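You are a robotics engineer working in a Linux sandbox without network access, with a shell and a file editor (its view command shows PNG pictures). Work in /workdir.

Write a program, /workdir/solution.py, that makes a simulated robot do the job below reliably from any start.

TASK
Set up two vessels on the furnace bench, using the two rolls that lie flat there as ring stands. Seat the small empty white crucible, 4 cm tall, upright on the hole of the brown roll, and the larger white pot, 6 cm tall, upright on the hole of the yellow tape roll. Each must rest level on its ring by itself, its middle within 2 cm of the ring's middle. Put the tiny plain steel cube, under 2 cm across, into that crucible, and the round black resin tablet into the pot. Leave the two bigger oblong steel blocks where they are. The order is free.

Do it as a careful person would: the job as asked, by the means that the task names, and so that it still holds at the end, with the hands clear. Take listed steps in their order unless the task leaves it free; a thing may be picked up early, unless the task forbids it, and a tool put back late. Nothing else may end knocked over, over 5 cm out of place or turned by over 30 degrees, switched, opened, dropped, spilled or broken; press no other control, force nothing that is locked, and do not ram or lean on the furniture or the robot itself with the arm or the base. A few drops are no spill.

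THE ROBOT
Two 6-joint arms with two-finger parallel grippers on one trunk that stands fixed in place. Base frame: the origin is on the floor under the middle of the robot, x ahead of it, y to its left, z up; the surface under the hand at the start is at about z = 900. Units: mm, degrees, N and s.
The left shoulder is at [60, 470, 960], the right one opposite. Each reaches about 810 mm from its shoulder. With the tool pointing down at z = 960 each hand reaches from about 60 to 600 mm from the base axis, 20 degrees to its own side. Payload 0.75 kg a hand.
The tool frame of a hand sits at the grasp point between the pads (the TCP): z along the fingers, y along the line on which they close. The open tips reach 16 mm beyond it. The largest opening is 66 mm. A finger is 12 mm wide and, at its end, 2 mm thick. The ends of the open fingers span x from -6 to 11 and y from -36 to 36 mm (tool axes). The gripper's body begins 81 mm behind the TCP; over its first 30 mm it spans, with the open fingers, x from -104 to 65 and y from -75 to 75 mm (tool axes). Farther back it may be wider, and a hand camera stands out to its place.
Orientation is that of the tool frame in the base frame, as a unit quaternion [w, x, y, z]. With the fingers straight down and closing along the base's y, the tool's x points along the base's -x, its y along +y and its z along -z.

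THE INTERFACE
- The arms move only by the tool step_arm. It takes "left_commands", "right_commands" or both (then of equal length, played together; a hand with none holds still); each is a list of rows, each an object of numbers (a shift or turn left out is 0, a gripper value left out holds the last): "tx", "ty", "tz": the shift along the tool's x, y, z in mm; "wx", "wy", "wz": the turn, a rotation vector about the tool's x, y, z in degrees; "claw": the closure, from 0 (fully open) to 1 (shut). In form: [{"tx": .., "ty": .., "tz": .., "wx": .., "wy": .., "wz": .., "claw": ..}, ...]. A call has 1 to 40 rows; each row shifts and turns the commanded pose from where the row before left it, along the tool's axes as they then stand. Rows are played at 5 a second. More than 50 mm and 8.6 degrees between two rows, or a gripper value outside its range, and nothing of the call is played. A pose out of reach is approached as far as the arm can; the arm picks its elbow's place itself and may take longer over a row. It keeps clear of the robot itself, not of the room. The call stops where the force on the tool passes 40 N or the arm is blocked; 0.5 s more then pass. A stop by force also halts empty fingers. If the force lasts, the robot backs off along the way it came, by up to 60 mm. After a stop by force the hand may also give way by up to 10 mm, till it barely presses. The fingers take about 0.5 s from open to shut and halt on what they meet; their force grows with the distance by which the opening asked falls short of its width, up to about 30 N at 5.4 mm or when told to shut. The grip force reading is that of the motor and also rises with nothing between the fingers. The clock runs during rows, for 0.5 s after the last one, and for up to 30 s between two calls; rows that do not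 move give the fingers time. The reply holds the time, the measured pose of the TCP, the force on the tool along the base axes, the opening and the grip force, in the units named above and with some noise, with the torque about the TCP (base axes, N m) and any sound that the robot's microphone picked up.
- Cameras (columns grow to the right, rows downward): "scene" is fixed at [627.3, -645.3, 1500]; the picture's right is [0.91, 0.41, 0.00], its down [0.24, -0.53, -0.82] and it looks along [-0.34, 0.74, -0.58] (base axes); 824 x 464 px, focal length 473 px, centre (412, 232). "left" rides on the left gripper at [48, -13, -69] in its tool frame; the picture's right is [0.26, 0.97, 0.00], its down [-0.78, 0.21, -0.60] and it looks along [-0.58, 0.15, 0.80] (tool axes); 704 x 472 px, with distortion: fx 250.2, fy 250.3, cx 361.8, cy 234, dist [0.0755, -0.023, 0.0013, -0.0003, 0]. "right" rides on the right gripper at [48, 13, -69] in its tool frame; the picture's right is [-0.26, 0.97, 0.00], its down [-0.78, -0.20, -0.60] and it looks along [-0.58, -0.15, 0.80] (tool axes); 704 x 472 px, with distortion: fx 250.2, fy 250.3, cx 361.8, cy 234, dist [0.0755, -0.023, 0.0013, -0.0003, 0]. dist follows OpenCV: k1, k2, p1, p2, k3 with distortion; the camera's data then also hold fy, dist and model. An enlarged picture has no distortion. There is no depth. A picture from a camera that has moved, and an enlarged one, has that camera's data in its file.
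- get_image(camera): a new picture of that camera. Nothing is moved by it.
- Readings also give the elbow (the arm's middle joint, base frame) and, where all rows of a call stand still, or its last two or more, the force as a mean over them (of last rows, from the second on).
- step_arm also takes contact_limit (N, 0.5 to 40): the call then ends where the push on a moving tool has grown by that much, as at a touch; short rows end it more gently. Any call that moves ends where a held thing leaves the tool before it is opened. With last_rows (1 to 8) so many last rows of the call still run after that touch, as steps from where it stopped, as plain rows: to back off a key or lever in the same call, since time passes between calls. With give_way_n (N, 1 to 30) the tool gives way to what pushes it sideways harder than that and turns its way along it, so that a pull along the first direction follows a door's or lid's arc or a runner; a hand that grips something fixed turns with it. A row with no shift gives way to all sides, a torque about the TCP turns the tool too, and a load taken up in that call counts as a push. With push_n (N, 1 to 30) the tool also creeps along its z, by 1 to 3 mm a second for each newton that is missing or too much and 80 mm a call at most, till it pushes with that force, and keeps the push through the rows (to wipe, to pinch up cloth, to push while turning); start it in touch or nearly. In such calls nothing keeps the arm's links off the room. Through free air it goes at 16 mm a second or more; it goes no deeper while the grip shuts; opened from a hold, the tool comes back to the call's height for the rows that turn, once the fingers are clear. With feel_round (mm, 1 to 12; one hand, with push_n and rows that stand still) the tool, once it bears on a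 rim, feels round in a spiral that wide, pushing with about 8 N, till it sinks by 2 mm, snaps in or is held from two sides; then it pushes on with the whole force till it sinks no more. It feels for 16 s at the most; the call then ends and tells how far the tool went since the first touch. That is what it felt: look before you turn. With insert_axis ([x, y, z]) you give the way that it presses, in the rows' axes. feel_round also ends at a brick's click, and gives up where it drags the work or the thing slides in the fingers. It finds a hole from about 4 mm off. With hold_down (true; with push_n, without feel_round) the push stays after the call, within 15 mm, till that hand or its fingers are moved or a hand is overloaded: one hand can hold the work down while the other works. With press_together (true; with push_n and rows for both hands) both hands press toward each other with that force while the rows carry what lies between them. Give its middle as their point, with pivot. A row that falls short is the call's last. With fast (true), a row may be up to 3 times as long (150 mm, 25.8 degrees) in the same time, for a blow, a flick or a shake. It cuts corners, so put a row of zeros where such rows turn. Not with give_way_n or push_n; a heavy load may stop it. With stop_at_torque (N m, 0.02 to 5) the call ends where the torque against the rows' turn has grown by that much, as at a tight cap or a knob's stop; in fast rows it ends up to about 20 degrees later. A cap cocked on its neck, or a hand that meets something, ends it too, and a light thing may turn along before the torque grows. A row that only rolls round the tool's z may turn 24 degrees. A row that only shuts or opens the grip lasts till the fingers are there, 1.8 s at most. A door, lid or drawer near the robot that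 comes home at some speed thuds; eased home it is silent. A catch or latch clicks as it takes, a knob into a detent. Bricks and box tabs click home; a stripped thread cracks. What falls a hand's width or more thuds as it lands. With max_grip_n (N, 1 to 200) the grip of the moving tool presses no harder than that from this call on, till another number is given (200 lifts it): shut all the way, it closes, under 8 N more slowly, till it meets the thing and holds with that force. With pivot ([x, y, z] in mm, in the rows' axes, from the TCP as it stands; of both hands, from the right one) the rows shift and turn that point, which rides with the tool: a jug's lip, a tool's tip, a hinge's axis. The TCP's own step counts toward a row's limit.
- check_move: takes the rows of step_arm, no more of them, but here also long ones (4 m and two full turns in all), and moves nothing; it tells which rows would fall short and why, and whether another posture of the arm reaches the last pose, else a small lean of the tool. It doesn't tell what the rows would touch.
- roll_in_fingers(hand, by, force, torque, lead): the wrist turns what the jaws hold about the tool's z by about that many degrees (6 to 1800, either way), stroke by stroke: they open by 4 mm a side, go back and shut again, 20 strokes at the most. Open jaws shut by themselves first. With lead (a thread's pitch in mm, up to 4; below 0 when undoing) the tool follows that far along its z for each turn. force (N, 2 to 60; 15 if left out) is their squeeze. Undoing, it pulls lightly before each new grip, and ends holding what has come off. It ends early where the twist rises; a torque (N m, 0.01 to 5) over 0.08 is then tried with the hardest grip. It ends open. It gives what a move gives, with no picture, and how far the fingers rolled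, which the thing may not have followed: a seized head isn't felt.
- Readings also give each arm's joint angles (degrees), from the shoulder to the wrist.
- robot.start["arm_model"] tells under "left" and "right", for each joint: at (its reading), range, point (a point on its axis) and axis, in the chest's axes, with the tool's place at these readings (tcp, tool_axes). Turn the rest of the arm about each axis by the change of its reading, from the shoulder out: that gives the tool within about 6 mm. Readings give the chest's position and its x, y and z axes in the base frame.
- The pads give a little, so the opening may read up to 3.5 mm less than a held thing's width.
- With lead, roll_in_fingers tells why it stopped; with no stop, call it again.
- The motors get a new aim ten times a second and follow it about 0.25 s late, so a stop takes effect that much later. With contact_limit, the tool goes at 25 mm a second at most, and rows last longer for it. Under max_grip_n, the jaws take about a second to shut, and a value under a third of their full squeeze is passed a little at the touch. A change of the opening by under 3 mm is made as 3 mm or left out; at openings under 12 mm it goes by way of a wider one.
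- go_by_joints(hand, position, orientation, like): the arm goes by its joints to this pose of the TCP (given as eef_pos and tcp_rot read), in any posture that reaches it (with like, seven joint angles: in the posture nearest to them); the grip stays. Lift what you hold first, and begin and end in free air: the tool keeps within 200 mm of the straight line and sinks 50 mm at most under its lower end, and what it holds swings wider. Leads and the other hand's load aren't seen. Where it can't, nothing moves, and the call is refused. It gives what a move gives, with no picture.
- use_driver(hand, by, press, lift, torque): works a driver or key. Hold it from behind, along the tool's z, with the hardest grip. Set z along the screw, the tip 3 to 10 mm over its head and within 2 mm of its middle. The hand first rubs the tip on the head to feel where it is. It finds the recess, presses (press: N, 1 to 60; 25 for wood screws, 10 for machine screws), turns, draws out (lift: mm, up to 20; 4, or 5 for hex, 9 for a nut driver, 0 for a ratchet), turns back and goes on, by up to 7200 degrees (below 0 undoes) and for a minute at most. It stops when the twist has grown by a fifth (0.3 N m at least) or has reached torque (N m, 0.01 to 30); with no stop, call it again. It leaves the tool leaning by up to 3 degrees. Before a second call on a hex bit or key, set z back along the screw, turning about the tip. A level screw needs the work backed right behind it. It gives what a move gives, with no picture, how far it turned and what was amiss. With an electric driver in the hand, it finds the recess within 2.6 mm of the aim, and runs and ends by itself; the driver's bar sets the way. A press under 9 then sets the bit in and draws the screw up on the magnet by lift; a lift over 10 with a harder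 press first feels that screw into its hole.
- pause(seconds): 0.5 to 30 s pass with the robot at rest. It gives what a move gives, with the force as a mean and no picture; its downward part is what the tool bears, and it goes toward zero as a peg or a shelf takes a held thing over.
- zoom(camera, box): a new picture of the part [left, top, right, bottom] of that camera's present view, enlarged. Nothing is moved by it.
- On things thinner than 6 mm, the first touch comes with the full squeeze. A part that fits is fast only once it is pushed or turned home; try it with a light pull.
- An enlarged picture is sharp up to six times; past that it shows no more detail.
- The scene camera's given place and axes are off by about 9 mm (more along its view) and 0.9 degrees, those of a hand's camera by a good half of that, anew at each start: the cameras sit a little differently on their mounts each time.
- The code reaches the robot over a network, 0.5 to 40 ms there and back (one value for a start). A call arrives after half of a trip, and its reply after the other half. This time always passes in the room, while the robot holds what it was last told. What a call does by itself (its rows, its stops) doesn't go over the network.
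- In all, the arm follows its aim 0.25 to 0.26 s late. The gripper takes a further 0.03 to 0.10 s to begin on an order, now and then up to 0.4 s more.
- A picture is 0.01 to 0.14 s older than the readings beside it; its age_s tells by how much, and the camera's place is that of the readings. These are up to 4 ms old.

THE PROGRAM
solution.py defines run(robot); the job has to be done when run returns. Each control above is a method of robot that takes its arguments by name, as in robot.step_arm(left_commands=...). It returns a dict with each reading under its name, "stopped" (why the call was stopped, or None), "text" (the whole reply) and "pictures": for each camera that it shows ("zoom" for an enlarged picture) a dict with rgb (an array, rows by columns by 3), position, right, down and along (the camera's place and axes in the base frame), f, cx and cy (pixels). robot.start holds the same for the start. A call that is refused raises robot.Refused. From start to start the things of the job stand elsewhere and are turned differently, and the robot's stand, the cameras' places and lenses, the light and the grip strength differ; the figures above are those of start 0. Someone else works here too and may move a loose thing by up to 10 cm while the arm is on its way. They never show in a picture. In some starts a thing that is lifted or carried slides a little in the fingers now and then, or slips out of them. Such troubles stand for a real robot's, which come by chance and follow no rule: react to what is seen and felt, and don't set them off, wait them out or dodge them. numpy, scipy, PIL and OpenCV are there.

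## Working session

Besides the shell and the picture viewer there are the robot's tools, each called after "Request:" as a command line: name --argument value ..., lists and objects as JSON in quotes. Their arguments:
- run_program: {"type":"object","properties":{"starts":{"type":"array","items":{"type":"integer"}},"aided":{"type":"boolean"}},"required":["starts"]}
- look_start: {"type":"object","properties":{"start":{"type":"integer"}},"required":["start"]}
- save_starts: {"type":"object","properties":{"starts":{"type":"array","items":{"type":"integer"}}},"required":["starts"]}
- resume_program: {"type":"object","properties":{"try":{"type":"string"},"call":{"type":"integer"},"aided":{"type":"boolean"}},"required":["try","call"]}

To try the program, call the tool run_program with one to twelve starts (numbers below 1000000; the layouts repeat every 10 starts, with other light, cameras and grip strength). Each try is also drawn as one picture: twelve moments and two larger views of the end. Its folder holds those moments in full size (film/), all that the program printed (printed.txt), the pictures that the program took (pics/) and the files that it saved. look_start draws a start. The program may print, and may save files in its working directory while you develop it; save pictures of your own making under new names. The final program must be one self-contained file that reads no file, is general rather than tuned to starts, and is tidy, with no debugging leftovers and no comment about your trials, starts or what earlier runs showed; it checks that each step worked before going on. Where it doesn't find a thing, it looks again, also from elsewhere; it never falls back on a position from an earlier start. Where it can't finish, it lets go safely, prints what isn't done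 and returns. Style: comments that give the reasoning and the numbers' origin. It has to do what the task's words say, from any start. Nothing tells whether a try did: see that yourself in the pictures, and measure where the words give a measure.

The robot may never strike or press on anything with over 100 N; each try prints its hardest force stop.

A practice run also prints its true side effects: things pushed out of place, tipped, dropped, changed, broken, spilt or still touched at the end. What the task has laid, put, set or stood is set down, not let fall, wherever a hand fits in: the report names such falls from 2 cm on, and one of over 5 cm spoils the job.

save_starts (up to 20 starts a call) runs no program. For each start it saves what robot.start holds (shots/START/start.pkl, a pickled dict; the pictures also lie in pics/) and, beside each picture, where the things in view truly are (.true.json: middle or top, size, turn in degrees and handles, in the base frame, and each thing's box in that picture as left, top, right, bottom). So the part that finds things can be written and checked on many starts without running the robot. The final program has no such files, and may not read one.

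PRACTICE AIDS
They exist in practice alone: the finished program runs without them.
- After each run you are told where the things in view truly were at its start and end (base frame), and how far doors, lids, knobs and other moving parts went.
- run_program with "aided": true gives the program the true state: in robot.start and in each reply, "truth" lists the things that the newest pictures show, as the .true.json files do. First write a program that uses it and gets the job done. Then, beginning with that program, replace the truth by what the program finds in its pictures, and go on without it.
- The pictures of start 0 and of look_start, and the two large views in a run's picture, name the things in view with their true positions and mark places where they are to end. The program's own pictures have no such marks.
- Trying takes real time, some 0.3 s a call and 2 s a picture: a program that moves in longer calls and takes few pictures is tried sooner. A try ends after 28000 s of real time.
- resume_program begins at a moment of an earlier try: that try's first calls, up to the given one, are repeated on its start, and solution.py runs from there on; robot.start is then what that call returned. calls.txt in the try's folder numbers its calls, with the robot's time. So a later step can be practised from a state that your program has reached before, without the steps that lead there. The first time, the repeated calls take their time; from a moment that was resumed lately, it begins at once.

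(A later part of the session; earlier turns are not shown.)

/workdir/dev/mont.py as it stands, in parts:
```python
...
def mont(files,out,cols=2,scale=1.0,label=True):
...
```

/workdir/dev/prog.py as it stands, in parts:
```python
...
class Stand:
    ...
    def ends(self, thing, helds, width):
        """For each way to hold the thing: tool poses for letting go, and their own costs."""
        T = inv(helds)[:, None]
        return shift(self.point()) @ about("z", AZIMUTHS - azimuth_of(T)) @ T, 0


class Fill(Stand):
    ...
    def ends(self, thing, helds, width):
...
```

Request:
run_program --starts '[100,101,102,103,104,105,106,107,108,109]' --aided false

```text
start 100: the program ran to its end; ended at 170 s after 111 calls; force stops 0; side effects: none; picture: runs/024_start100/film.png
truly, at the start (base frame, mm): crucible middle [427.0, -158.0, 920.0], turned 56.0 degrees; emery cloth roll middle [548.0, 8.0, 920.0], turned 18.0 degrees; dosing pot middle [382.0, 197.0, 930.0], turned 55.0 degrees; tape roll middle [305.0, 89.0, 925.0], turned -178.0 degrees; steel section middle [456.0, -288.0, 907.0], turned -49.0 degrees; resin tablet middle [419.0, -68.0, 911.0], turned -46.0 degrees; steel test block middle [340.0, -159.0, 908.0], turned -100.0 degrees; steel test block middle [340.0, -9.0, 908.0], turned -80.0 degrees; curing oven door middle [439.0, 383.0, 1207.0], turned to 0.0 degrees (shut 0.0, open 110.0); glued stud pair middle [320.0, 400.0, 938.0], turned 90.0 degrees; quench furnace drop gate middle [638.0, -220.0, 1083.0], slid to 0.0 (shut 0.0, open 122.0); quench pot middle [635.0, -220.0, 968.0], turned 90.0 degrees; quench furnace lid middle [681.0, -220.0, 1166.0], turned to -0.0 degrees (shut 0.0, open 100.0)
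truly, at the end (base frame, mm): crucible middle [547.0, 7.0, 945.0], turned 89.0 degrees; emery cloth roll middle [547.0, 7.0, 920.0], turned 19.0 degrees; dosing pot middle [309.0, 89.0, 980.0], turned -1.0 degrees; tape roll middle [305.0, 90.0, 925.0], turned -178.0 degrees; steel section middle [547.0, 6.0, 937.0], turned 51.0 degrees; resin tablet middle [310.0, 87.0, 965.0], turned -53.0 degrees; glued stud pair middle [330.0, 500.0, 938.0], turned 90.0 degrees; glued stud pair middle [320.0, 400.0, 938.0], turned 90.0 degrees; curing oven door middle [439.0, 383.0, 1207.0], turned to 0.0 degrees (shut 0.0, open 110.0); quench furnace heat switch middle [505.0, -422.0, 966.0], turned to 0.0 degrees (shut 0.0, open 90.0); steel test block middle [340.0, -159.0, 908.0], turned -100.0 degrees
truly, parts that move: curing oven door turns from 0 (shut) to 110 (open) degrees: 0 at the start, 0 to 0 on the way, 0 at the end; quench furnace drop gate slides from 0 (shut) to 122 (open) mm: 0 at the start, 0 to 0 on the way, 0 at the end; quench furnace lid turns from 0 (shut) to 100 (open) degrees: -0 at the start, -0 to -0 on the way, -0 at the end; curing oven power switch turns from 0 (shut) to 90 (open) degrees: 0 at the start, 0 to 0 on the way, 0 at the end; quench furnace heat switch turns from 0 (shut) to 90 (open) degrees: 0 at the start, 0 to 0 on the way, 0 at the end
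right hand: the cube to the crucible
from near by, the cube lies otherwise than was thought
right hand: the cube to the crucible
right hand: the crucible to the brown roll
left hand: the pot to the yellow roll
left hand: the tablet to the pot
Both vessels are seated and filled.

start 101: the program ran to its end; ended at 174 s after 122 calls; force stops 0; side effects: none; picture: runs/024_start101/film.png
truly, at the start (base frame, mm): crucible middle [277.0, -429.0, 920.0], turned -3.0 degrees; emery cloth roll middle [448.0, -209.0, 920.0], turned -65.0 degrees; dosing pot middle [323.0, 202.0, 930.0], turned -91.0 degrees; tape roll middle [397.0, 13.0, 925.0], turned 161.0 degrees; steel section middle [499.0, -374.0, 907.0], turned 83.0 degrees; resin tablet middle [274.0, -86.0, 911.0], turned 164.0 degrees; curing oven door middle [439.0, 383.0, 1207.0], turned to 0.0 degrees (shut 0.0, open 110.0); glued stud pair middle [330.0, 500.0, 938.0], turned 90.0 degrees; glued stud pair middle [320.0, 400.0, 938.0], turned 90.0 degrees; curing oven heat dial middle [435.0, 451.0, 962.0], turned to -0.0 degrees (shut 0.0, open 180.0); steel test block middle [340.0, -240.0, 908.0], turned -100.0 degrees; curing oven power switch middle [435.0, 569.0, 962.0], turned to 0.0 degrees (shut 0.0, open 90.0); quench furnace heat switch middle [505.0, -422.0, 966.0], turned to 0.0 degrees (shut 0.0, open 90.0); steel test block middle [340.0, -90.0, 908.0], turned -80.0 degrees; quench furnace drop gate middle [638.0, -220.0, 1083.0], slid to 0.0 (shut 0.0, open 122.0); quench furnace lid middle [681.0, -220.0, 1166.0], turned to -0.0 degrees (shut 0.0, open 100.0)
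truly, at the end (base frame, mm): crucible middle [449.0, -209.0, 945.0], turned -20.0 degrees; emery cloth roll middle [448.0, -209.0, 920.0], turned -65.0 degrees; dosing pot middle [397.0, 14.0, 980.0], turned -91.0 degrees; tape roll middle [397.0, 13.0, 925.0], turned 161.0 degrees; steel section middle [448.0, -209.0, 937.0], turned -105.0 degrees; resin tablet middle [403.0, 8.0, 972.0], turned -136.0 degrees; curing oven door middle [439.0, 383.0, 1207.0], turned to 0.0 degrees (shut 0.0, open 110.0); quench furnace heat switch middle [505.0, -422.0, 966.0], turned to 0.0 degrees (shut 0.0, open 90.0); steel test block middle [340.0, -240.0, 908.0], turned -100.0 degrees
truly, parts that move: curing oven door turns from 0 (shut) to 110 (open) degrees: 0 at the start, 0 to 0 on the way, 0 at the end; curing oven heat dial turns from 0 (shut) to 180 (open) degrees: -0 at the start, -0 to -0 on the way, -0 at the end; curing oven power switch turns from 0 (shut) to 90 (open) degrees: 0 at the start, 0 to 0 on the way, 0 at the end; quench furnace heat switch turns from 0 (shut) to 90 (open) degrees: 0 at the start, 0 to 0 on the way, 0 at the end; quench furnace drop gate slides from 0 (shut) to 122 (open) mm: 0 at the start, 0 to 0 on the way, 0 at the end; quench furnace lid turns from 0 (shut) to 100 (open) degrees: -0 at the start, -0 to -0 on the way, -0 at the end
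right hand: the cube to the crucible
right hand: the crucible to the brown roll
left hand: the tablet to the pot
left hand: the pot to the yellow roll
Both vessels are seated and filled.

start 102: the program ran to its end; ended at 223 s after 137 calls; force stops 0; side effects: none; picture: runs/024_start102/film.png
truly, at the start (base frame, mm): crucible middle [571.0, -327.0, 920.0], turned -76.0 degrees; emery cloth roll middle [542.0, -131.0, 920.0], turned 179.0 degrees; dosing pot middle [459.0, 187.0, 930.0], turned -82.0 degrees; tape roll middle [481.0, 56.0, 925.0], turned -160.0 degrees; steel section middle [498.0, -340.0, 907.0], turned 90.0 degrees; resin tablet middle [397.0, -132.0, 911.0], turned -61.0 degrees; glued stud pair middle [430.0, 450.0, 938.0], turned 90.0 degrees; glued stud pair middle [420.0, 350.0, 938.0], turned 90.0 degrees; curing oven door middle [539.0, 333.0, 1207.0], turned to 0.0 degrees (shut 0.0, open 110.0); steel test block middle [440.0, -194.0, 908.0], turned -100.0 degrees; curing oven power switch middle [535.0, 519.0, 962.0], turned to 0.0 degrees (shut 0.0, open 90.0); curing oven heat dial middle [535.0, 401.0, 962.0], turned to 0.0 degrees (shut 0.0, open 180.0); steel test block middle [440.0, -44.0, 908.0], turned -80.0 degrees
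truly, at the end (base frame, mm): crucible middle [543.0, -131.0, 945.0], turned -104.0 degrees; emery cloth roll middle [543.0, -131.0, 920.0], turned 179.0 degrees; dosing pot middle [481.0, 57.0, 980.0], turned -98.0 degrees; tape roll middle [481.0, 56.0, 925.0], turned -159.0 degrees; steel section middle [542.0, -131.0, 937.0], turned 31.0 degrees; resin tablet middle [480.0, 56.0, 965.0], turned -54.0 degrees; glued stud pair middle [420.0, 350.0, 938.0], turned 90.0 degrees; curing oven door middle [539.0, 333.0, 1207.0], turned to 0.0 degrees (shut 0.0, open 110.0); steel test block middle [440.0, -194.0, 908.0], turned -100.0 degrees; quench furnace heat switch middle [605.0, -472.0, 966.0], turned to 0.0 degrees (shut 0.0, open 90.0)
truly, parts that move: curing oven door turns from 0 (shut) to 110 (open) degrees: 0 at the start, 0 to 0 on the way, 0 at the end; curing oven power switch turns from 0 (shut) to 90 (open) degrees: 0 at the start, 0 to 0 on the way, 0 at the end; curing oven heat dial turns from 0 (shut) to 180 (open) degrees: 0 at the start, 0 to 0 on the way, 0 at the end; quench furnace heat switch turns from 0 (shut) to 90 (open) degrees: 0 at the start, 0 to 0 on the way, 0 at the end; quench furnace drop gate slides from 0 (shut) to 122 (open) mm: 0 at the start, 0 to 0 on the way, 0 at the end; quench furnace lid turns from 0 (shut) to 100 (open) degrees: -0 at the start, -0 to -0 on the way, -0 at the end
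right hand: the crucible to the brown roll
right hand: the cube to the crucible
from near by, the cube lies otherwise than was thought
right hand: the cube to the crucible
from near by, the cube lies otherwise than was thought
right hand: the cube to the crucible
left hand: the tablet to the pot
from near by, the tablet lies otherwise than was thought
left hand: the tablet to the pot
left hand: the pot to the yellow roll
Both vessels are seated and filled.

start 103: the program ran to its end; ended at 189 s after 122 calls; force stops 0; side effects: none; picture: runs/024_start103/film.png
truly, at the start (base frame, mm): crucible middle [429.0, -288.0, 920.0], turned 62.0 degrees; emery cloth roll middle [621.0, -3.0, 920.0], turned -109.0 degrees; dosing pot middle [424.0, 269.0, 930.0], turned 17.0 degrees; tape roll middle [484.0, 40.0, 925.0], turned 0.0 degrees; steel section middle [541.0, -266.0, 907.0], turned -10.0 degrees; resin tablet middle [415.0, -129.0, 911.0], turned -94.0 degrees; glued stud pair middle [380.0, 450.0, 938.0], turned 90.0 degrees; curing oven door middle [489.0, 333.0, 1207.0], turned to 0.0 degrees (shut 0.0, open 110.0); glued stud pair middle [370.0, 350.0, 938.0], turned 90.0 degrees; curing oven power switch middle [485.0, 519.0, 962.0], turned to 0.0 degrees (shut 0.0, open 90.0); steel test block middle [390.0, -188.0, 908.0], turned -100.0 degrees; curing oven heat dial middle [485.0, 401.0, 962.0], turned to -0.0 degrees (shut 0.0, open 180.0); steel test block middle [390.0, -38.0, 908.0], turned -80.0 degrees
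truly, at the end (base frame, mm): crucible middle [621.0, -3.0, 945.0], turned -7.0 degrees; emery cloth roll middle [621.0, -3.0, 920.0], turned -109.0 degrees; dosing pot middle [486.0, 42.0, 980.0], turned -13.0 degrees; tape roll middle [484.0, 40.0, 925.0], turned 0.0 degrees; steel section middle [620.0, -2.0, 938.0], turned 157.0 degrees; resin tablet middle [488.0, 42.0, 965.0], turned -62.0 degrees; glued stud pair middle [380.0, 450.0, 938.0], turned 90.0 degrees; glued stud pair middle [370.0, 350.0, 938.0], turned 90.0 degrees; curing oven door middle [489.0, 333.0, 1207.0], turned to 0.0 degrees (shut 0.0, open 110.0); curing oven heat dial middle [485.0, 401.0, 962.0], turned to -0.0 degrees (shut 0.0, open 180.0); quench furnace heat switch middle [555.0, -472.0, 966.0], turned to 0.0 degrees (shut 0.0, open 90.0); steel test block middle [390.0, -188.0, 908.0], turned -100.0 degrees
truly, parts that move: curing oven door turns from 0 (shut) to 110 (open) degrees: 0 at the start, 0 to 0 on the way, 0 at the end; curing oven power switch turns from 0 (shut) to 90 (open) degrees: 0 at the start, 0 to 0 on the way, 0 at the end; curing oven heat dial turns from 0 (shut) to 180 (open) degrees: -0 at the start, -0 to -0 on the way, -0 at the end; quench furnace drop gate slides from 0 (shut) to 122 (open) mm: 0 at the start, 0 to 0 on the way, 0 at the end; quench furnace heat switch turns from 0 (shut) to 90 (open) degrees: 0 at the start, 0 to 0 on the way, 0 at the end; quench furnace lid turns from 0 (shut) to 100 (open) degrees: -0 at the start, -0 to -0 on the way, -0 at the end
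right hand: the cube to the crucible
from near by, the cube lies otherwise than was thought
right hand: the cube to the crucible
right hand: the crucible to the brown roll
left hand: the tablet to the pot
left hand: the pot to the yellow roll
Both vessels are seated and filled.

start 104: the program ran to its end; ended at 198 s after 125 calls; force stops 0; side effects: none; picture: runs/024_start104/film.png
truly, at the start (base frame, mm): crucible middle [367.0, -331.0, 920.0], turned 77.0 degrees; emery cloth roll middle [490.0, -144.0, 920.0], turned 77.0 degrees; dosing pot middle [411.0, 138.0, 930.0], turned -137.0 degrees; tape roll middle [500.0, -2.0, 925.0], turned -101.0 degrees; steel section middle [537.0, -311.0, 907.0], turned 143.0 degrees; resin tablet middle [364.0, -131.0, 911.0], turned -86.0 degrees; curing oven door middle [489.0, 333.0, 1207.0], turned to 0.0 degrees (shut 0.0, open 110.0); glued stud pair middle [380.0, 450.0, 938.0], turned 90.0 degrees; glued stud pair middle [370.0, 350.0, 938.0], turned 90.0 degrees; curing oven power switch middle [485.0, 519.0, 962.0], turned to 0.0 degrees (shut 0.0, open 90.0); steel test block middle [390.0, -226.0, 908.0], turned -100.0 degrees; curing oven heat dial middle [485.0, 401.0, 962.0], turned to -0.0 degrees (shut 0.0, open 180.0); steel test block middle [390.0, -76.0, 908.0], turned -80.0 degrees; quench furnace drop gate middle [688.0, -270.0, 1083.0], slid to 0.0 (shut 0.0, open 122.0); quench furnace lid middle [731.0, -270.0, 1166.0], turned to -0.0 degrees (shut 0.0, open 100.0)
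truly, at the end (base frame, mm): crucible middle [490.0, -144.0, 945.0], turned 78.0 degrees; emery cloth roll middle [490.0, -144.0, 920.0], turned 77.0 degrees; dosing pot middle [499.0, -3.0, 980.0], turned -153.0 degrees; tape roll middle [500.0, -2.0, 925.0], turned -101.0 degrees; steel section middle [491.0, -144.0, 937.0], turned -80.0 degrees; resin tablet middle [501.0, -2.0, 965.0], turned 4.0 degrees; glued stud pair middle [380.0, 450.0, 938.0], turned 90.0 degrees; glued stud pair middle [370.0, 350.0, 938.0], turned 90.0 degrees; curing oven door middle [489.0, 333.0, 1207.0], turned to 0.0 degrees (shut 0.0, open 110.0); curing oven power switch middle [485.0, 519.0, 962.0], turned to 0.0 degrees (shut 0.0, open 90.0); curing oven heat dial middle [485.0, 401.0, 962.0], turned to -0.0 degrees (shut 0.0, open 180.0); steel test block middle [390.0, -226.0, 908.0], turned -100.0 degrees; quench furnace heat switch middle [555.0, -472.0, 966.0], turned to 0.0 degrees (shut 0.0, open 90.0)
truly, parts that move: curing oven door turns from 0 (shut) to 110 (open) degrees: 0 at the start, 0 to 0 on the way, 0 at the end; curing oven power switch turns from 0 (shut) to 90 (open) degrees: 0 at the start, 0 to 0 on the way, 0 at the end; curing oven heat dial turns from 0 (shut) to 180 (open) degrees: -0 at the start, -0 to -0 on the way, -0 at the end; quench furnace drop gate slides from 0 (shut) to 122 (open) mm: 0 at the start, 0 to 0 on the way, 0 at the end; quench furnace lid turns from 0 (shut) to 100 (open) degrees: -0 at the start, -0 to -0 on the way, -0 at the end; quench furnace heat switch turns from 0 (shut) to 90 (open) degrees: 0 at the start, 0 to 0 on the way, 0 at the end
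right hand: the cube to the crucible
from near by, the cube lies otherwise than was thought
right hand: the cube to the crucible
right hand: the crucible to the brown roll
left hand: the tablet to the pot
right hand: the pot to the yellow roll
Both vessels are seated and filled.

start 105: the program ran to its end; ended at 167 s after 102 calls; force stops 0; side effects: none; picture: runs/024_start105/film.png
truly, at the start (base frame, mm): crucible middle [465.0, -211.0, 920.0], turned -30.0 degrees; emery cloth roll middle [584.0, 34.0, 920.0], turned 83.0 degrees; dosing pot middle [400.0, 307.0, 930.0], turned 91.0 degrees; tape roll middle [345.0, 143.0, 925.0], turned 83.0 degrees; steel section middle [371.0, -150.0, 907.0], turned -164.0 degrees; resin tablet middle [282.0, 10.0, 911.0], turned -15.0 degrees; curing oven door middle [439.0, 383.0, 1207.0], turned to 0.0 degrees (shut 0.0, open 110.0); steel test block middle [389.0, -100.0, 908.0], turned -100.0 degrees; steel test block middle [389.0, 50.0, 908.0], turned -80.0 degrees; glued stud pair middle [320.0, 400.0, 938.0], turned 90.0 degrees; glued stud pair middle [330.0, 500.0, 938.0], turned 90.0 degrees; quench furnace drop gate middle [638.0, -220.0, 1083.0], slid to 0.0 (shut 0.0, open 122.0); quench furnace heat switch middle [505.0, -422.0, 966.0], turned to -0.0 degrees (shut 0.0, open 90.0); quench furnace lid middle [681.0, -220.0, 1166.0], turned to -0.0 degrees (shut 0.0, open 100.0); quench pot middle [635.0, -220.0, 968.0], turned 90.0 degrees
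truly, at the end (base frame, mm): crucible middle [584.0, 34.0, 945.0], turned 13.0 degrees; emery cloth roll middle [584.0, 34.0, 920.0], turned 83.0 degrees; dosing pot middle [344.0, 143.0, 980.0], turned 59.0 degrees; tape roll middle [345.0, 143.0, 925.0], turned 83.0 degrees; steel section middle [584.0, 33.0, 937.0], turned 148.0 degrees; resin tablet middle [344.0, 143.0, 965.0], turned -120.0 degrees; glued stud pair middle [330.0, 500.0, 938.0], turned 90.0 degrees; glued stud pair middle [320.0, 400.0, 938.0], turned 90.0 degrees; curing oven door middle [439.0, 383.0, 1207.0], turned to 0.0 degrees (shut 0.0, open 110.0); quench furnace heat switch middle [505.0, -422.0, 966.0], turned to -0.0 degrees (shut 0.0, open 90.0)
truly, parts that move: curing oven door turns from 0 (shut) to 110 (open) degrees: 0 at the start, 0 to 0 on the way, 0 at the end; quench furnace drop gate slides from 0 (shut) to 122 (open) mm: 0 at the start, 0 to 0 on the way, 0 at the end; quench furnace heat switch turns from 0 (shut) to 90 (open) degrees: -0 at the start, -0 to -0 on the way, -0 at the end; quench furnace lid turns from 0 (shut) to 100 (open) degrees: -0 at the start, -0 to -0 on the way, -0 at the end; curing oven power switch turns from 0 (shut) to 90 (open) degrees: 0 at the start, 0 to 0 on the way, 0 at the end; curing oven heat dial turns from 0 (shut) to 180 (open) degrees: 0 at the start, 0 to 0 on the way, 0 at the end
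right hand: the cube to the crucible
right hand: the crucible to the brown roll
left hand: the pot to the yellow roll
left hand: the tablet to the pot
Both vessels are seated and filled.

start 106: the program ran to its end; ended at 228 s after 132 calls; force stops 0; side effects: none; picture: runs/024_start106/film.png
truly, at the start (base frame, mm): crucible middle [480.0, -248.0, 920.0], turned -14.0 degrees; emery cloth roll middle [538.0, 5.0, 920.0], turned -11.0 degrees; dosing pot middle [414.0, 236.0, 930.0], turned -133.0 degrees; tape roll middle [391.0, 100.0, 925.0], turned 90.0 degrees; steel section middle [546.0, -106.0, 907.0], turned 132.0 degrees; resin tablet middle [471.0, -96.0, 911.0], turned -98.0 degrees; steel test block middle [401.0, -150.0, 908.0], turned -100.0 degrees; steel test block middle [401.0, 0.0, 908.0], turned -80.0 degrees; glued stud pair middle [420.0, 350.0, 938.0], turned 90.0 degrees; curing oven door middle [539.0, 333.0, 1207.0], turned to 0.0 degrees (shut 0.0, open 110.0); glued stud pair middle [430.0, 450.0, 938.0], turned 90.0 degrees
truly, at the end (base frame, mm): crucible middle [538.0, 5.0, 945.0], turned -29.0 degrees; emery cloth roll middle [538.0, 4.0, 920.0], turned -11.0 degrees; dosing pot middle [391.0, 100.0, 980.0], turned -161.0 degrees; tape roll middle [391.0, 100.0, 925.0], turned 90.0 degrees; steel section middle [538.0, 5.0, 937.0], turned 106.0 degrees; resin tablet middle [395.0, 99.0, 965.0], turned 177.0 degrees; glued stud pair middle [430.0, 450.0, 938.0], turned 90.0 degrees; glued stud pair middle [420.0, 350.0, 938.0], turned 90.0 degrees; curing oven power switch middle [535.0, 519.0, 962.0], turned to 0.0 degrees (shut 0.0, open 90.0); curing oven door middle [539.0, 333.0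, 1207.0], turned to 0.0 degrees (shut 0.0, open 110.0); curing oven heat dial middle [535.0, 401.0, 962.0], turned to -0.0 degrees (shut 0.0, open 180.0); quench furnace heat switch middle [605.0, -472.0, 966.0], turned to 0.0 degrees (shut 0.0, open 90.0); steel test block middle [401.0, -150.0, 908.0], turned -100.0 degrees
truly, parts that move: curing oven door turns from 0 (shut) to 110 (open) degrees: 0 at the start, 0 to 0 on the way, 0 at the end; curing oven power switch turns from 0 (shut) to 90 (open) degrees: 0 at the start, 0 to 0 on the way, 0 at the end; curing oven heat dial turns from 0 (shut) to 180 (open) degrees: -0 at the start, -0 to -0 on the way, -0 at the end; quench furnace drop gate slides from 0 (shut) to 122 (open) mm: 0 at the start, 0 to 0 on the way, 0 at the end; quench furnace lid turns from 0 (shut) to 100 (open) degrees: -0 at the start, -0 to -0 on the way, -0 at the end; quench furnace heat switch turns from 0 (shut) to 90 (open) degrees: 0 at the start, 0 to 0 on the way, 0 at the end
right hand: the cube to the crucible
right hand: the crucible to the brown roll
left hand: the tablet to the pot
left hand: the pot to the yellow roll
Both vessels are seated and filled.

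start 107: the program ran to its end; ended at 211 s after 126 calls; force stops 0; side effects: none; picture: runs/024_start107/film.png
truly, at the start (base frame, mm): crucible middle [351.0, -197.0, 920.0], turned 15.0 degrees; emery cloth roll middle [510.0, -48.0, 920.0], turned 49.0 degrees; dosing pot middle [350.0, 333.0, 930.0], turned 90.0 degrees; tape roll middle [334.0, 211.0, 925.0], turned -89.0 degrees; steel section middle [427.0, -300.0, 907.0], turned 125.0 degrees; resin tablet middle [317.0, -90.0, 911.0], turned 167.0 degrees; steel test block middle [390.0, -99.0, 908.0], turned -100.0 degrees; steel test block middle [390.0, 51.0, 908.0], turned -80.0 degrees; quench furnace heat switch middle [555.0, -272.0, 966.0], turned to -0.0 degrees (shut 0.0, open 90.0); quench furnace drop gate middle [688.0, -70.0, 1083.0], slid to 0.0 (shut 0.0, open 122.0)
truly, at the end (base frame, mm): crucible middle [511.0, -47.0, 945.0], turned -33.0 degrees; emery cloth roll middle [511.0, -47.0, 920.0], turned 49.0 degrees; dosing pot middle [336.0, 210.0, 980.0], turned 60.0 degrees; tape roll middle [335.0, 210.0, 925.0], turned -89.0 degrees; steel section middle [512.0, -47.0, 937.0], turned -168.0 degrees; resin tablet middle [334.0, 213.0, 965.0], turned 164.0 degrees; glued stud pair middle [370.0, 550.0, 938.0], turned 90.0 degrees; curing oven door middle [489.0, 533.0, 1207.0], turned to 0.0 degrees (shut 0.0, open 110.0); glued stud pair middle [380.0, 650.0, 938.0], turned 90.0 degrees; curing oven heat dial middle [485.0, 601.0, 962.0], turned to -0.0 degrees (shut 0.0, open 180.0); quench furnace heat switch middle [555.0, -272.0, 966.0], turned to -0.0 degrees (shut 0.0, open 90.0)
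truly, parts that move: quench furnace heat switch turns from 0 (shut) to 90 (open) degrees: -0 at the start, -0 to -0 on the way, -0 at the end; quench furnace drop gate slides from 0 (shut) to 122 (open) mm: 0 at the start, 0 to 0 on the way, 0 at the end; curing oven door turns from 0 (shut) to 110 (open) degrees: 0 at the start, 0 to 0 on the way, 0 at the end; curing oven power switch turns from 0 (shut) to 90 (open) degrees: 0 at the start, 0 to 0 on the way, 0 at the end; quench furnace lid turns from 0 (shut) to 100 (open) degrees: -0 at the start, -0 to -0 on the way, -0 at the end; curing oven heat dial turns from 0 (shut) to 180 (open) degrees: -0 at the start, -0 to -0 on the way, -0 at the end
right hand: the cube to the crucible
right hand: the crucible to the brown roll
left hand: the tablet to the pot
left hand: the pot to the yellow roll
Both vessels are seated and filled.

start 108: the program ran to its end; ended at 362 s after 246 calls; force stops 1, the hardest at 40 N; side effects: none; picture: runs/024_start108/film.png
truly, at the start (base frame, mm): crucible middle [503.0, -239.0, 920.0], turned -175.0 degrees; emery cloth roll middle [630.0, 40.0, 920.0], turned -8.0 degrees; dosing pot middle [497.0, 323.0, 930.0], turned -165.0 degrees; tape roll middle [456.0, 168.0, 925.0], turned 31.0 degrees; steel section middle [379.0, -139.0, 907.0], turned -143.0 degrees; resin tablet middle [399.0, 1.0, 911.0], turned 81.0 degrees; steel test block middle [440.0, -86.0, 908.0], turned -100.0 degrees; steel test block middle [440.0, 64.0, 908.0], turned -80.0 degrees; glued stud pair middle [420.0, 350.0, 938.0], turned 90.0 degrees; curing oven door middle [539.0, 333.0, 1207.0], turned to 0.0 degrees (shut 0.0, open 110.0); curing oven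 heat dial middle [535.0, 401.0, 962.0], turned to -0.0 degrees (shut 0.0, open 180.0)
truly, at the end (base frame, mm): crucible middle [629.0, 42.0, 944.0], turned 134.0 degrees; emery cloth roll middle [629.0, 41.0, 920.0], turned -8.0 degrees; dosing pot middle [455.0, 166.0, 980.0], turned 176.0 degrees; tape roll middle [456.0, 168.0, 925.0], turned 31.0 degrees; resin tablet middle [460.0, 168.0, 965.0], turned 110.0 degrees; glued stud pair middle [430.0, 450.0, 938.0], turned 90.0 degrees; glued stud pair middle [420.0, 350.0, 938.0], turned 90.0 degrees; curing oven power switch middle [535.0, 519.0, 962.0], turned to 0.0 degrees (shut 0.0, open 90.0); curing oven heat dial middle [535.0, 401.0, 962.0], turned to -0.0 degrees (shut 0.0, open 180.0); curing oven door middle [539.0, 333.0, 1207.0], turned to 0.0 degrees (shut 0.0, open 110.0); quench furnace heat switch middle [605.0, -472.0, 966.0], turned to 0.0 degrees (shut 0.0, open 90.0)
truly, parts that move: curing oven door turns from 0 (shut) to 110 (open) degrees: 0 at the start, 0 to 0 on the way, 0 at the end; curing oven heat dial turns from 0 (shut) to 180 (open) degrees: -0 at the start, -0 to -0 on the way, -0 at the end; quench furnace heat switch turns from 0 (shut) to 90 (open) degrees: 0 at the start, 0 to 0 on the way, 0 at the end; curing oven power switch turns from 0 (shut) to 90 (open) degrees: 0 at the start, 0 to 0 on the way, 0 at the end; quench furnace drop gate slides from 0 (shut) to 122 (open) mm: 0 at the start, 0 to 0 on the way, 0 at the end; quench furnace lid turns from 0 (shut) to 100 (open) degrees: -0 at the start, -0 to -0 on the way, -0 at the end
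right hand: the cube to the crucible
from near by, the cube lies otherwise than was thought
right hand: the cube to the crucible
right hand: the crucible to the brown roll
this hand cannot bring the crucible to the brown roll
this hand cannot bring the crucible to the brown roll
this hand cannot bring the crucible to the brown roll
right hand: the crucible to the brown roll
this hand cannot bring the crucible to the brown roll
this hand cannot bring the crucible to the brown roll
this hand cannot bring the crucible to the brown roll
right hand: the crucible to the brown roll
this hand cannot bring the crucible to the brown roll
this hand cannot bring the crucible to the brown roll
this hand cannot bring the crucible to the brown roll
right hand: the crucible to the brown roll
the right arm stopped: stopped in row 2 (right hand): the force on the tool passed its limit at 40 N (the readings are from after the stop); the commanded pose is now the measured one
left hand: the pot to a free spot
right hand: the tablet to the pot
left hand: the pot to the yellow roll
Both vessels are seated and filled.

start 109: the program ran to its end; ended at 156 s after 105 calls; force stops 0; side effects: none; picture: runs/024_start109/film.png
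truly, at the start (base frame, mm): crucible middle [381.0, -507.0, 920.0], turned 26.0 degrees; emery cloth roll middle [545.0, -71.0, 920.0], turned 178.0 degrees; dosing pot middle [428.0, 173.0, 930.0], turned -57.0 degrees; tape roll middle [392.0, -21.0, 925.0], turned 60.0 degrees; steel section middle [472.0, -476.0, 907.0], turned -109.0 degrees; resin tablet middle [330.0, -304.0, 911.0], turned 168.0 degrees; glued stud pair middle [380.0, 450.0, 938.0], turned 90.0 degrees; curing oven door middle [489.0, 333.0, 1207.0], turned to 0.0 degrees (shut 0.0, open 110.0); glued stud pair middle [370.0, 350.0, 938.0], turned 90.0 degrees; steel test block middle [390.0, -279.0, 908.0], turned -100.0 degrees; curing oven power switch middle [485.0, 519.0, 962.0], turned to 0.0 degrees (shut 0.0, open 90.0); curing oven heat dial middle [485.0, 401.0, 962.0], turned to 0.0 degrees (shut 0.0, open 180.0); steel test block middle [390.0, -129.0, 908.0], turned -80.0 degrees; quench furnace heat switch middle [555.0, -472.0, 966.0], turned to -0.0 degrees (shut 0.0, open 90.0); quench furnace drop gate middle [688.0, -270.0, 1083.0], slid to 0.0 (shut 0.0, open 122.0); quench pot middle [685.0, -270.0, 968.0], turned 90.0 degrees
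truly, at the end (base frame, mm): crucible middle [545.0, -70.0, 945.0], turned 54.0 degrees; emery cloth roll middle [545.0, -70.0, 920.0], turned 178.0 degrees; dosing pot middle [393.0, -22.0, 980.0], turned -117.0 degrees; tape roll middle [392.0, -21.0, 925.0], turned 60.0 degrees; steel section middle [546.0, -70.0, 938.0], turned -161.0 degrees; resin tablet middle [397.0, -20.0, 965.0], turned -162.0 degrees; glued stud pair middle [380.0, 450.0, 938.0], turned 90.0 degrees; glued stud pair middle [370.0, 350.0, 938.0], turned 90.0 degrees; curing oven door middle [489.0, 333.0, 1207.0], turned to 0.0 degrees (shut 0.0, open 110.0); steel test block middle [390.0, -279.0, 908.0], turned -100.0 degrees; quench furnace heat switch middle [555.0, -472.0, 966.0], turned to -0.0 degrees (shut 0.0, open 90.0); steel test block middle [390.0, -129.0, 908.0], turned -80.0 degrees
truly, parts that move: curing oven door turns from 0 (shut) to 110 (open) degrees: 0 at the start, 0 to 0 on the way, 0 at the end; curing oven power switch turns from 0 (shut) to 90 (open) degrees: 0 at the start, 0 to 0 on the way, 0 at the end; curing oven heat dial turns from 0 (shut) to 180 (open) degrees: 0 at the start, 0 to 0 on the way, 0 at the end; quench furnace heat switch turns from 0 (shut) to 90 (open) degrees: -0 at the start, -0 to -0 on the way, -0 at the end; quench furnace drop gate slides from 0 (shut) to 122 (open) mm: 0 at the start, 0 to 0 on the way, 0 at the end; quench furnace lid turns from 0 (shut) to 100 (open) degrees: -0 at the start, -0 to -0 on the way, -0 at the end
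right hand: the cube to the crucible
from near by, the cube lies otherwise than was thought
right hand: the cube to the crucible
right hand: the crucible to the brown roll
left hand: the pot to the yellow roll
right hand: the tablet to the pot
Both vessels are seated and filled.
```

View /workdir/runs/024_start108/film.png

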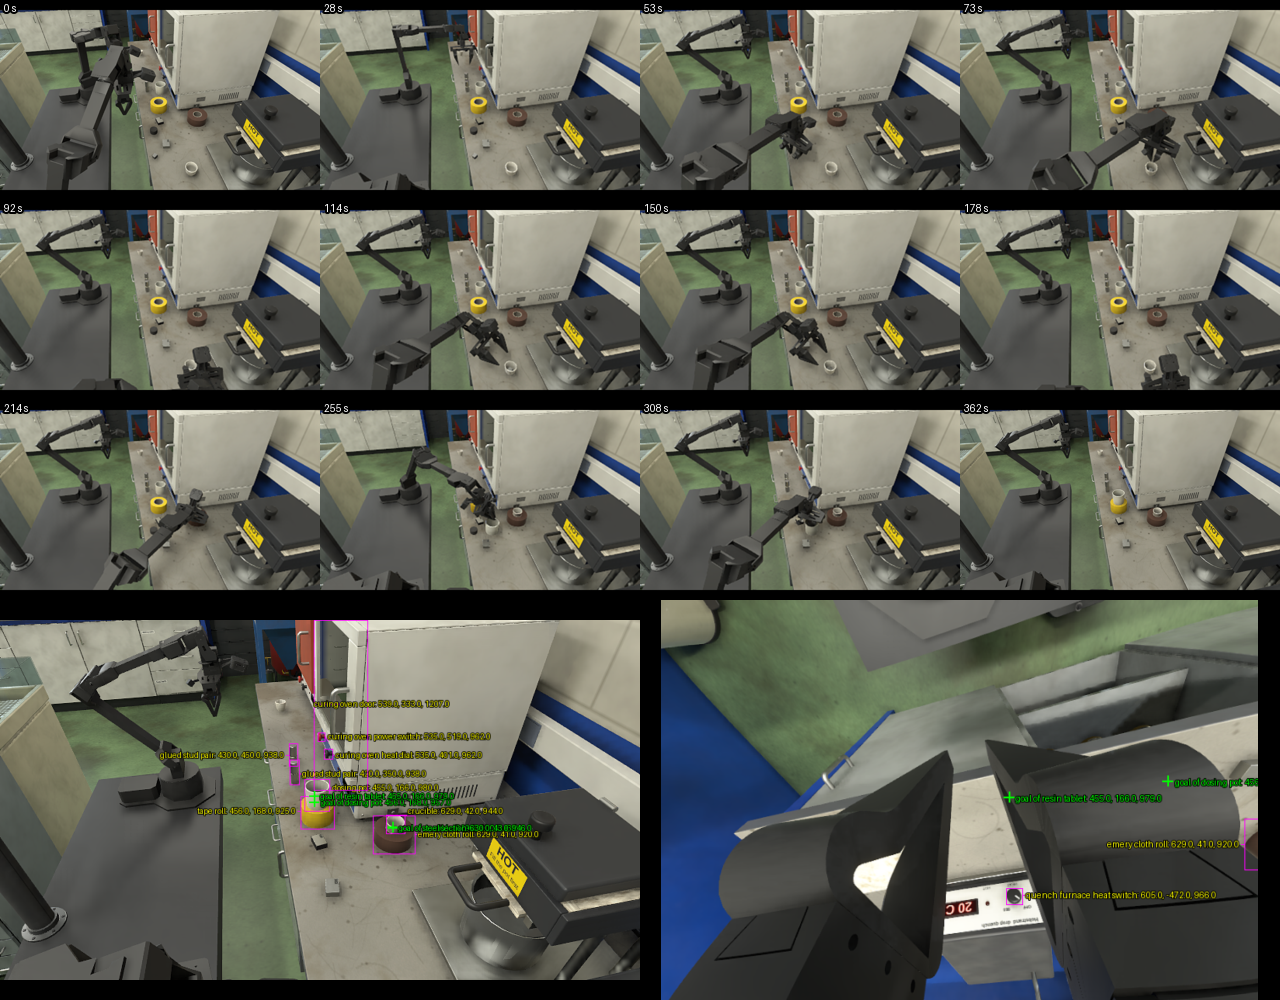

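```bash
cd /workdir && cmp solution.py dev/prog.py && ls runs/024_start108 runs/024_start108/film && ls runs/024_start108/pics | tail -40 && cat runs/024_start108/calls.txt | cut -c1-160 | tail -130
```

```text
runs/024_start108:
calls.txt
film
film.png
pics
printed.txt
solution.py

runs/024_start108/film:
00_0s.png
01_28s.png
02_53s.png
03_73s.png
04_92s.png
05_114s.png
06_150s.png
07_178s.png
08_214s.png
09_255s.png
10_308s.png
11_362s.png
221_right.json
221_right.png
225_right.json
225_right.png
227_right.json
227_right.png
232_right.json
232_right.png
235_right.json
235_right.png
240_right.json
240_right.png
244_right.json
244_right.png
249_right.json
249_right.png
250_zoom.json
250_zoom.png
252_right.json
252_right.png
257_left.json
257_left.png
259_left.json
259_left.png
261_left.json
261_left.png
264_left.json
264_left.png
267_left.json
267_left.png
269_left.json
269_left.png
271_left.json
271_left.png
276_left.json
276_left.png
278_zoom.json
278_zoom.png
279_zoom.json
279_zoom.png
117 178.0 s get_image
118 180.6 s step_arm
119 186.7 s step_arm
120 186.7 s get_image
121 188.5 s step_arm
122 189.4 s step_arm
123 189.4 s get_image
124 191.4 s step_arm
125 191.4 s get_image
126 192.4 s step_arm
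127 192.4 s get_image
128 194.6 s step_arm
129 196.5 s step_arm
130 196.5 s get_image
131 201.3 s step_arm
132 201.4 s get_image
133 202.4 s step_arm
134 203.4 s step_arm
135 203.4 s get_image
136 205.6 s step_arm
137 206.6 s step_arm
138 206.6 s get_image
139 208.0 s step_arm
140 208.0 s get_image
141 209.0 s step_arm
142 209.0 s get_image
143 210.1 s step_arm
144 210.1 s get_image
145 211.7 s step_arm
146 211.7 s get_image
147 213.8 s step_arm
148 215.0 s step_arm
149 216.1 s step_arm
150 218.8 s step_arm
151 218.8 s get_image
152 228.9 s step_arm
153 230.0 s step_arm
154 237.0 s step_arm
155 237.0 s get_image
156 238.6 s step_arm
157 239.5 s step_arm
158 239.5 s get_image
159 241.3 s step_arm
160 241.3 s get_image
161 242.3 s step_arm
162 242.3 s get_image
163 243.3 s step_arm
164 243.3 s get_image
165 245.5 s step_arm
166 247.4 s step_arm
167 247.4 s get_image
168 253.7 s step_arm
169 253.7 s get_image
170 255.1 s step_arm
171 256.2 s step_arm
172 256.2 s get_image
173 257.2 s step_arm
174 258.1 s step_arm
175 259.0 s step_arm
176 259.9 s step_arm
177 259.9 s get_image
178 262.1 s step_arm
179 263.3 s step_arm
180 264.2 s step_arm
181 266.7 s step_arm
182 266.7 s get_image
183 277.3 s step_arm
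184 278.2 s step_arm
185 282.6 s step_arm
186 282.6 s get_image
187 284.4 s step_arm
188 285.3 s step_arm
189 285.3 s get_image
190 287.3 s step_arm
191 288.4 s step_arm
192 288.4 s get_image
193 290.6 s step_arm
194 292.6 s step_arm
195 292.6 s get_image
196 295.4 s step_arm
197 295.4 s get_image
198 296.7 s step_arm
199 297.6 s step_arm
200 298.5 s step_arm
201 299.4 s step_arm
202 299.4 s get_image
203 300.5 s step_arm
204 301.6 s step_arm
205 301.6 s get_image
206 303.7 s step_arm
207 304.6 s step_arm
208 305.5 s step_arm
209 306.4 s step_arm
210 306.4 s get_image
211 307.5 s step_arm
212 308.4 s step_arm
213 308.4 s get_image
214 309.9 s step_arm
215 310.8 s step_arm
216 312.3 s step_arm
217 314.8 s step_arm
218 314.8 s get_image
219 315.4 s zoom
220 322.2 s step_arm
221 322.2 s get_image
222 331.0 s step_arm
223 332.1 s step_arm
224 336.6 s step_arm
225 336.6 s get_image
226 338.5 s step_arm
227 338.5 s get_image
228 340.5 s step_arm
229 340.5 s get_image
230 342.4 s step_arm
231 344.3 s step_arm
232 344.3 s get_image
233 348.9 s step_arm
234 348.9 s get_image
235 350.3 s step_arm
236 350.3 s get_image
237 351.3 s step_arm
238 351.3 s get_image
239 353.5 s step_arm
240 354.6 s step_arm
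241 355.8 s step_arm
242 358.4 s step_arm
243 358.5 s get_image
244 362.0 s step_arm
245 362.0 s zoom
246 362.1 s zoom
```

```bash
cd /workdir && export OMP_NUM_THREADS=1 && ls runs/024_start108/pics/*.png | tr '\n' ' ' | sed 's#runs/024_start108/pics/##g' && echo && cat dev/mont.py && for s in 100 101 102 103 104 105 106 107 108 109; do ls runs/024_start$s/pics/*.png | tail -3 | xargs -n1 basename | tr '\n' ' '; echo; done
```

```text
000_left.png 000_right.png 000_scene.png 001_zoom.png 003_zoom.png 007_left.png 010_left.png 015_right.png 016_right.png 020_right.png 023_right.png 026_right.png 029_right.png 032_right.png 034_right.png 040_right.png 046_right.png 050_right.png 053_right.png 055_right.png 059_right.png 060_right.png 061_right.png 062_right.png 064_right.png 068_right.png 072_right.png 078_right.png 083_right.png 086_right.png 088_right.png 092_right.png 093_right.png 094_right.png 095_right.png 098_right.png 100_right.png 102_right.png 108_right.png 112_right.png 114_right.png 116_right.png 119_right.png 120_right.png 122_right.png 123_right.png 125_right.png 130_right.png 133_right.png 139_right.png 142_right.png 146_right.png 148_right.png 150_right.png 153_right.png 156_right.png 159_right.png 162_right.png 164_right.png 166_right.png 168_right.png 170_right.png 176_right.png 181_left.png 184_left.png 187_left.png 189_left.png 191_left.png 194_left.png 196_left.png 200_left.png 205_left.png 210_left.png 215_right.png 218_right.png 221_right.png 225_right.png 227_right.png 232_right.png 235_right.png 240_right.png 244_right.png 249_right.png 250_zoom.png 252_right.png 257_left.png 259_left.png 261_left.png 264_left.png 267_left.png 269_left.png 271_left.png 276_left.png 278_zoom.png 279_zoom.png 
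import sys
from PIL import Image, ImageDraw
def mont(files,out,cols=2,scale=1.0,label=True):
    ims=[f if isinstance(f,Image.Image) else Image.open(f).convert('RGB') for f in files]
    ims=[im.resize((int(im.width*scale),int(im.height*scale)),Image.LANCZOS) if scale!=1 else im for im in ims]
    w=max(i.width for i in ims);h=max(i.height for i in ims)
    M=Image.new('RGB',(w*cols,h*((len(ims)+cols-1)//cols)))
    for i,im in enumerate(ims):
        M.paste(im,((i%cols)*w,(i//cols)*h))
        if label and isinstance(files[i],str): ImageDraw.Draw(M).text(((i%cols)*w+3,(i//cols)*h+3),files[i].split('/')[-1],fill=(255,0,255))
    M.save(out)
if __name__=='__main__':
    mont(sys.argv[4:],sys.argv[1],int(sys.argv[2]),float(sys.argv[3]))
130_left.png 133_zoom.png 134_zoom.png 
141_left.png 144_zoom.png 145_zoom.png 
160_left.png 163_zoom.png 164_zoom.png 
143_left.png 145_zoom.png 146_zoom.png 
147_right.png 150_zoom.png 151_zoom.png 
117_left.png 123_zoom.png 124_zoom.png 
158_left.png 160_zoom.png 161_zoom.png 
147_left.png 149_zoom.png 150_zoom.png 
276_left.png 278_zoom.png 279_zoom.png 
124_right.png 126_zoom.png 127_zoom.png 
```

```bash
cd /workdir && export OMP_NUM_THREADS=1 && P=runs/024_start108/pics && python3 dev/mont.py /tmp/v108.png 2 1 $P/166_right.png $P/170_right.png $P/176_right.png $P/240_right.png $P/244_right.png $P/249_right.png && python3 - <<'E'
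import glob,sys
sys.path.insert(0,'dev')
from mont import mont
from PIL import Image, ImageDraw
ims=[]
for s in range(100,110):
    for f in sorted(glob.glob(f'runs/024_start{s}/pics/*_zoom.png'))[-2:]:
        im=Image.open(f).convert('RGB'); k=380/max(im.size); im=im.resize((int(im.width*k),int(im.height*k)),Image.LANCZOS)
        ImageDraw.Draw(im).text((3,3),f'{s} {f.split("/")[-1]}',fill=(255,0,255)); ims.append(im)
mont(ims,'/tmp/ends.png',4)
E
```

```text
(no output)
```

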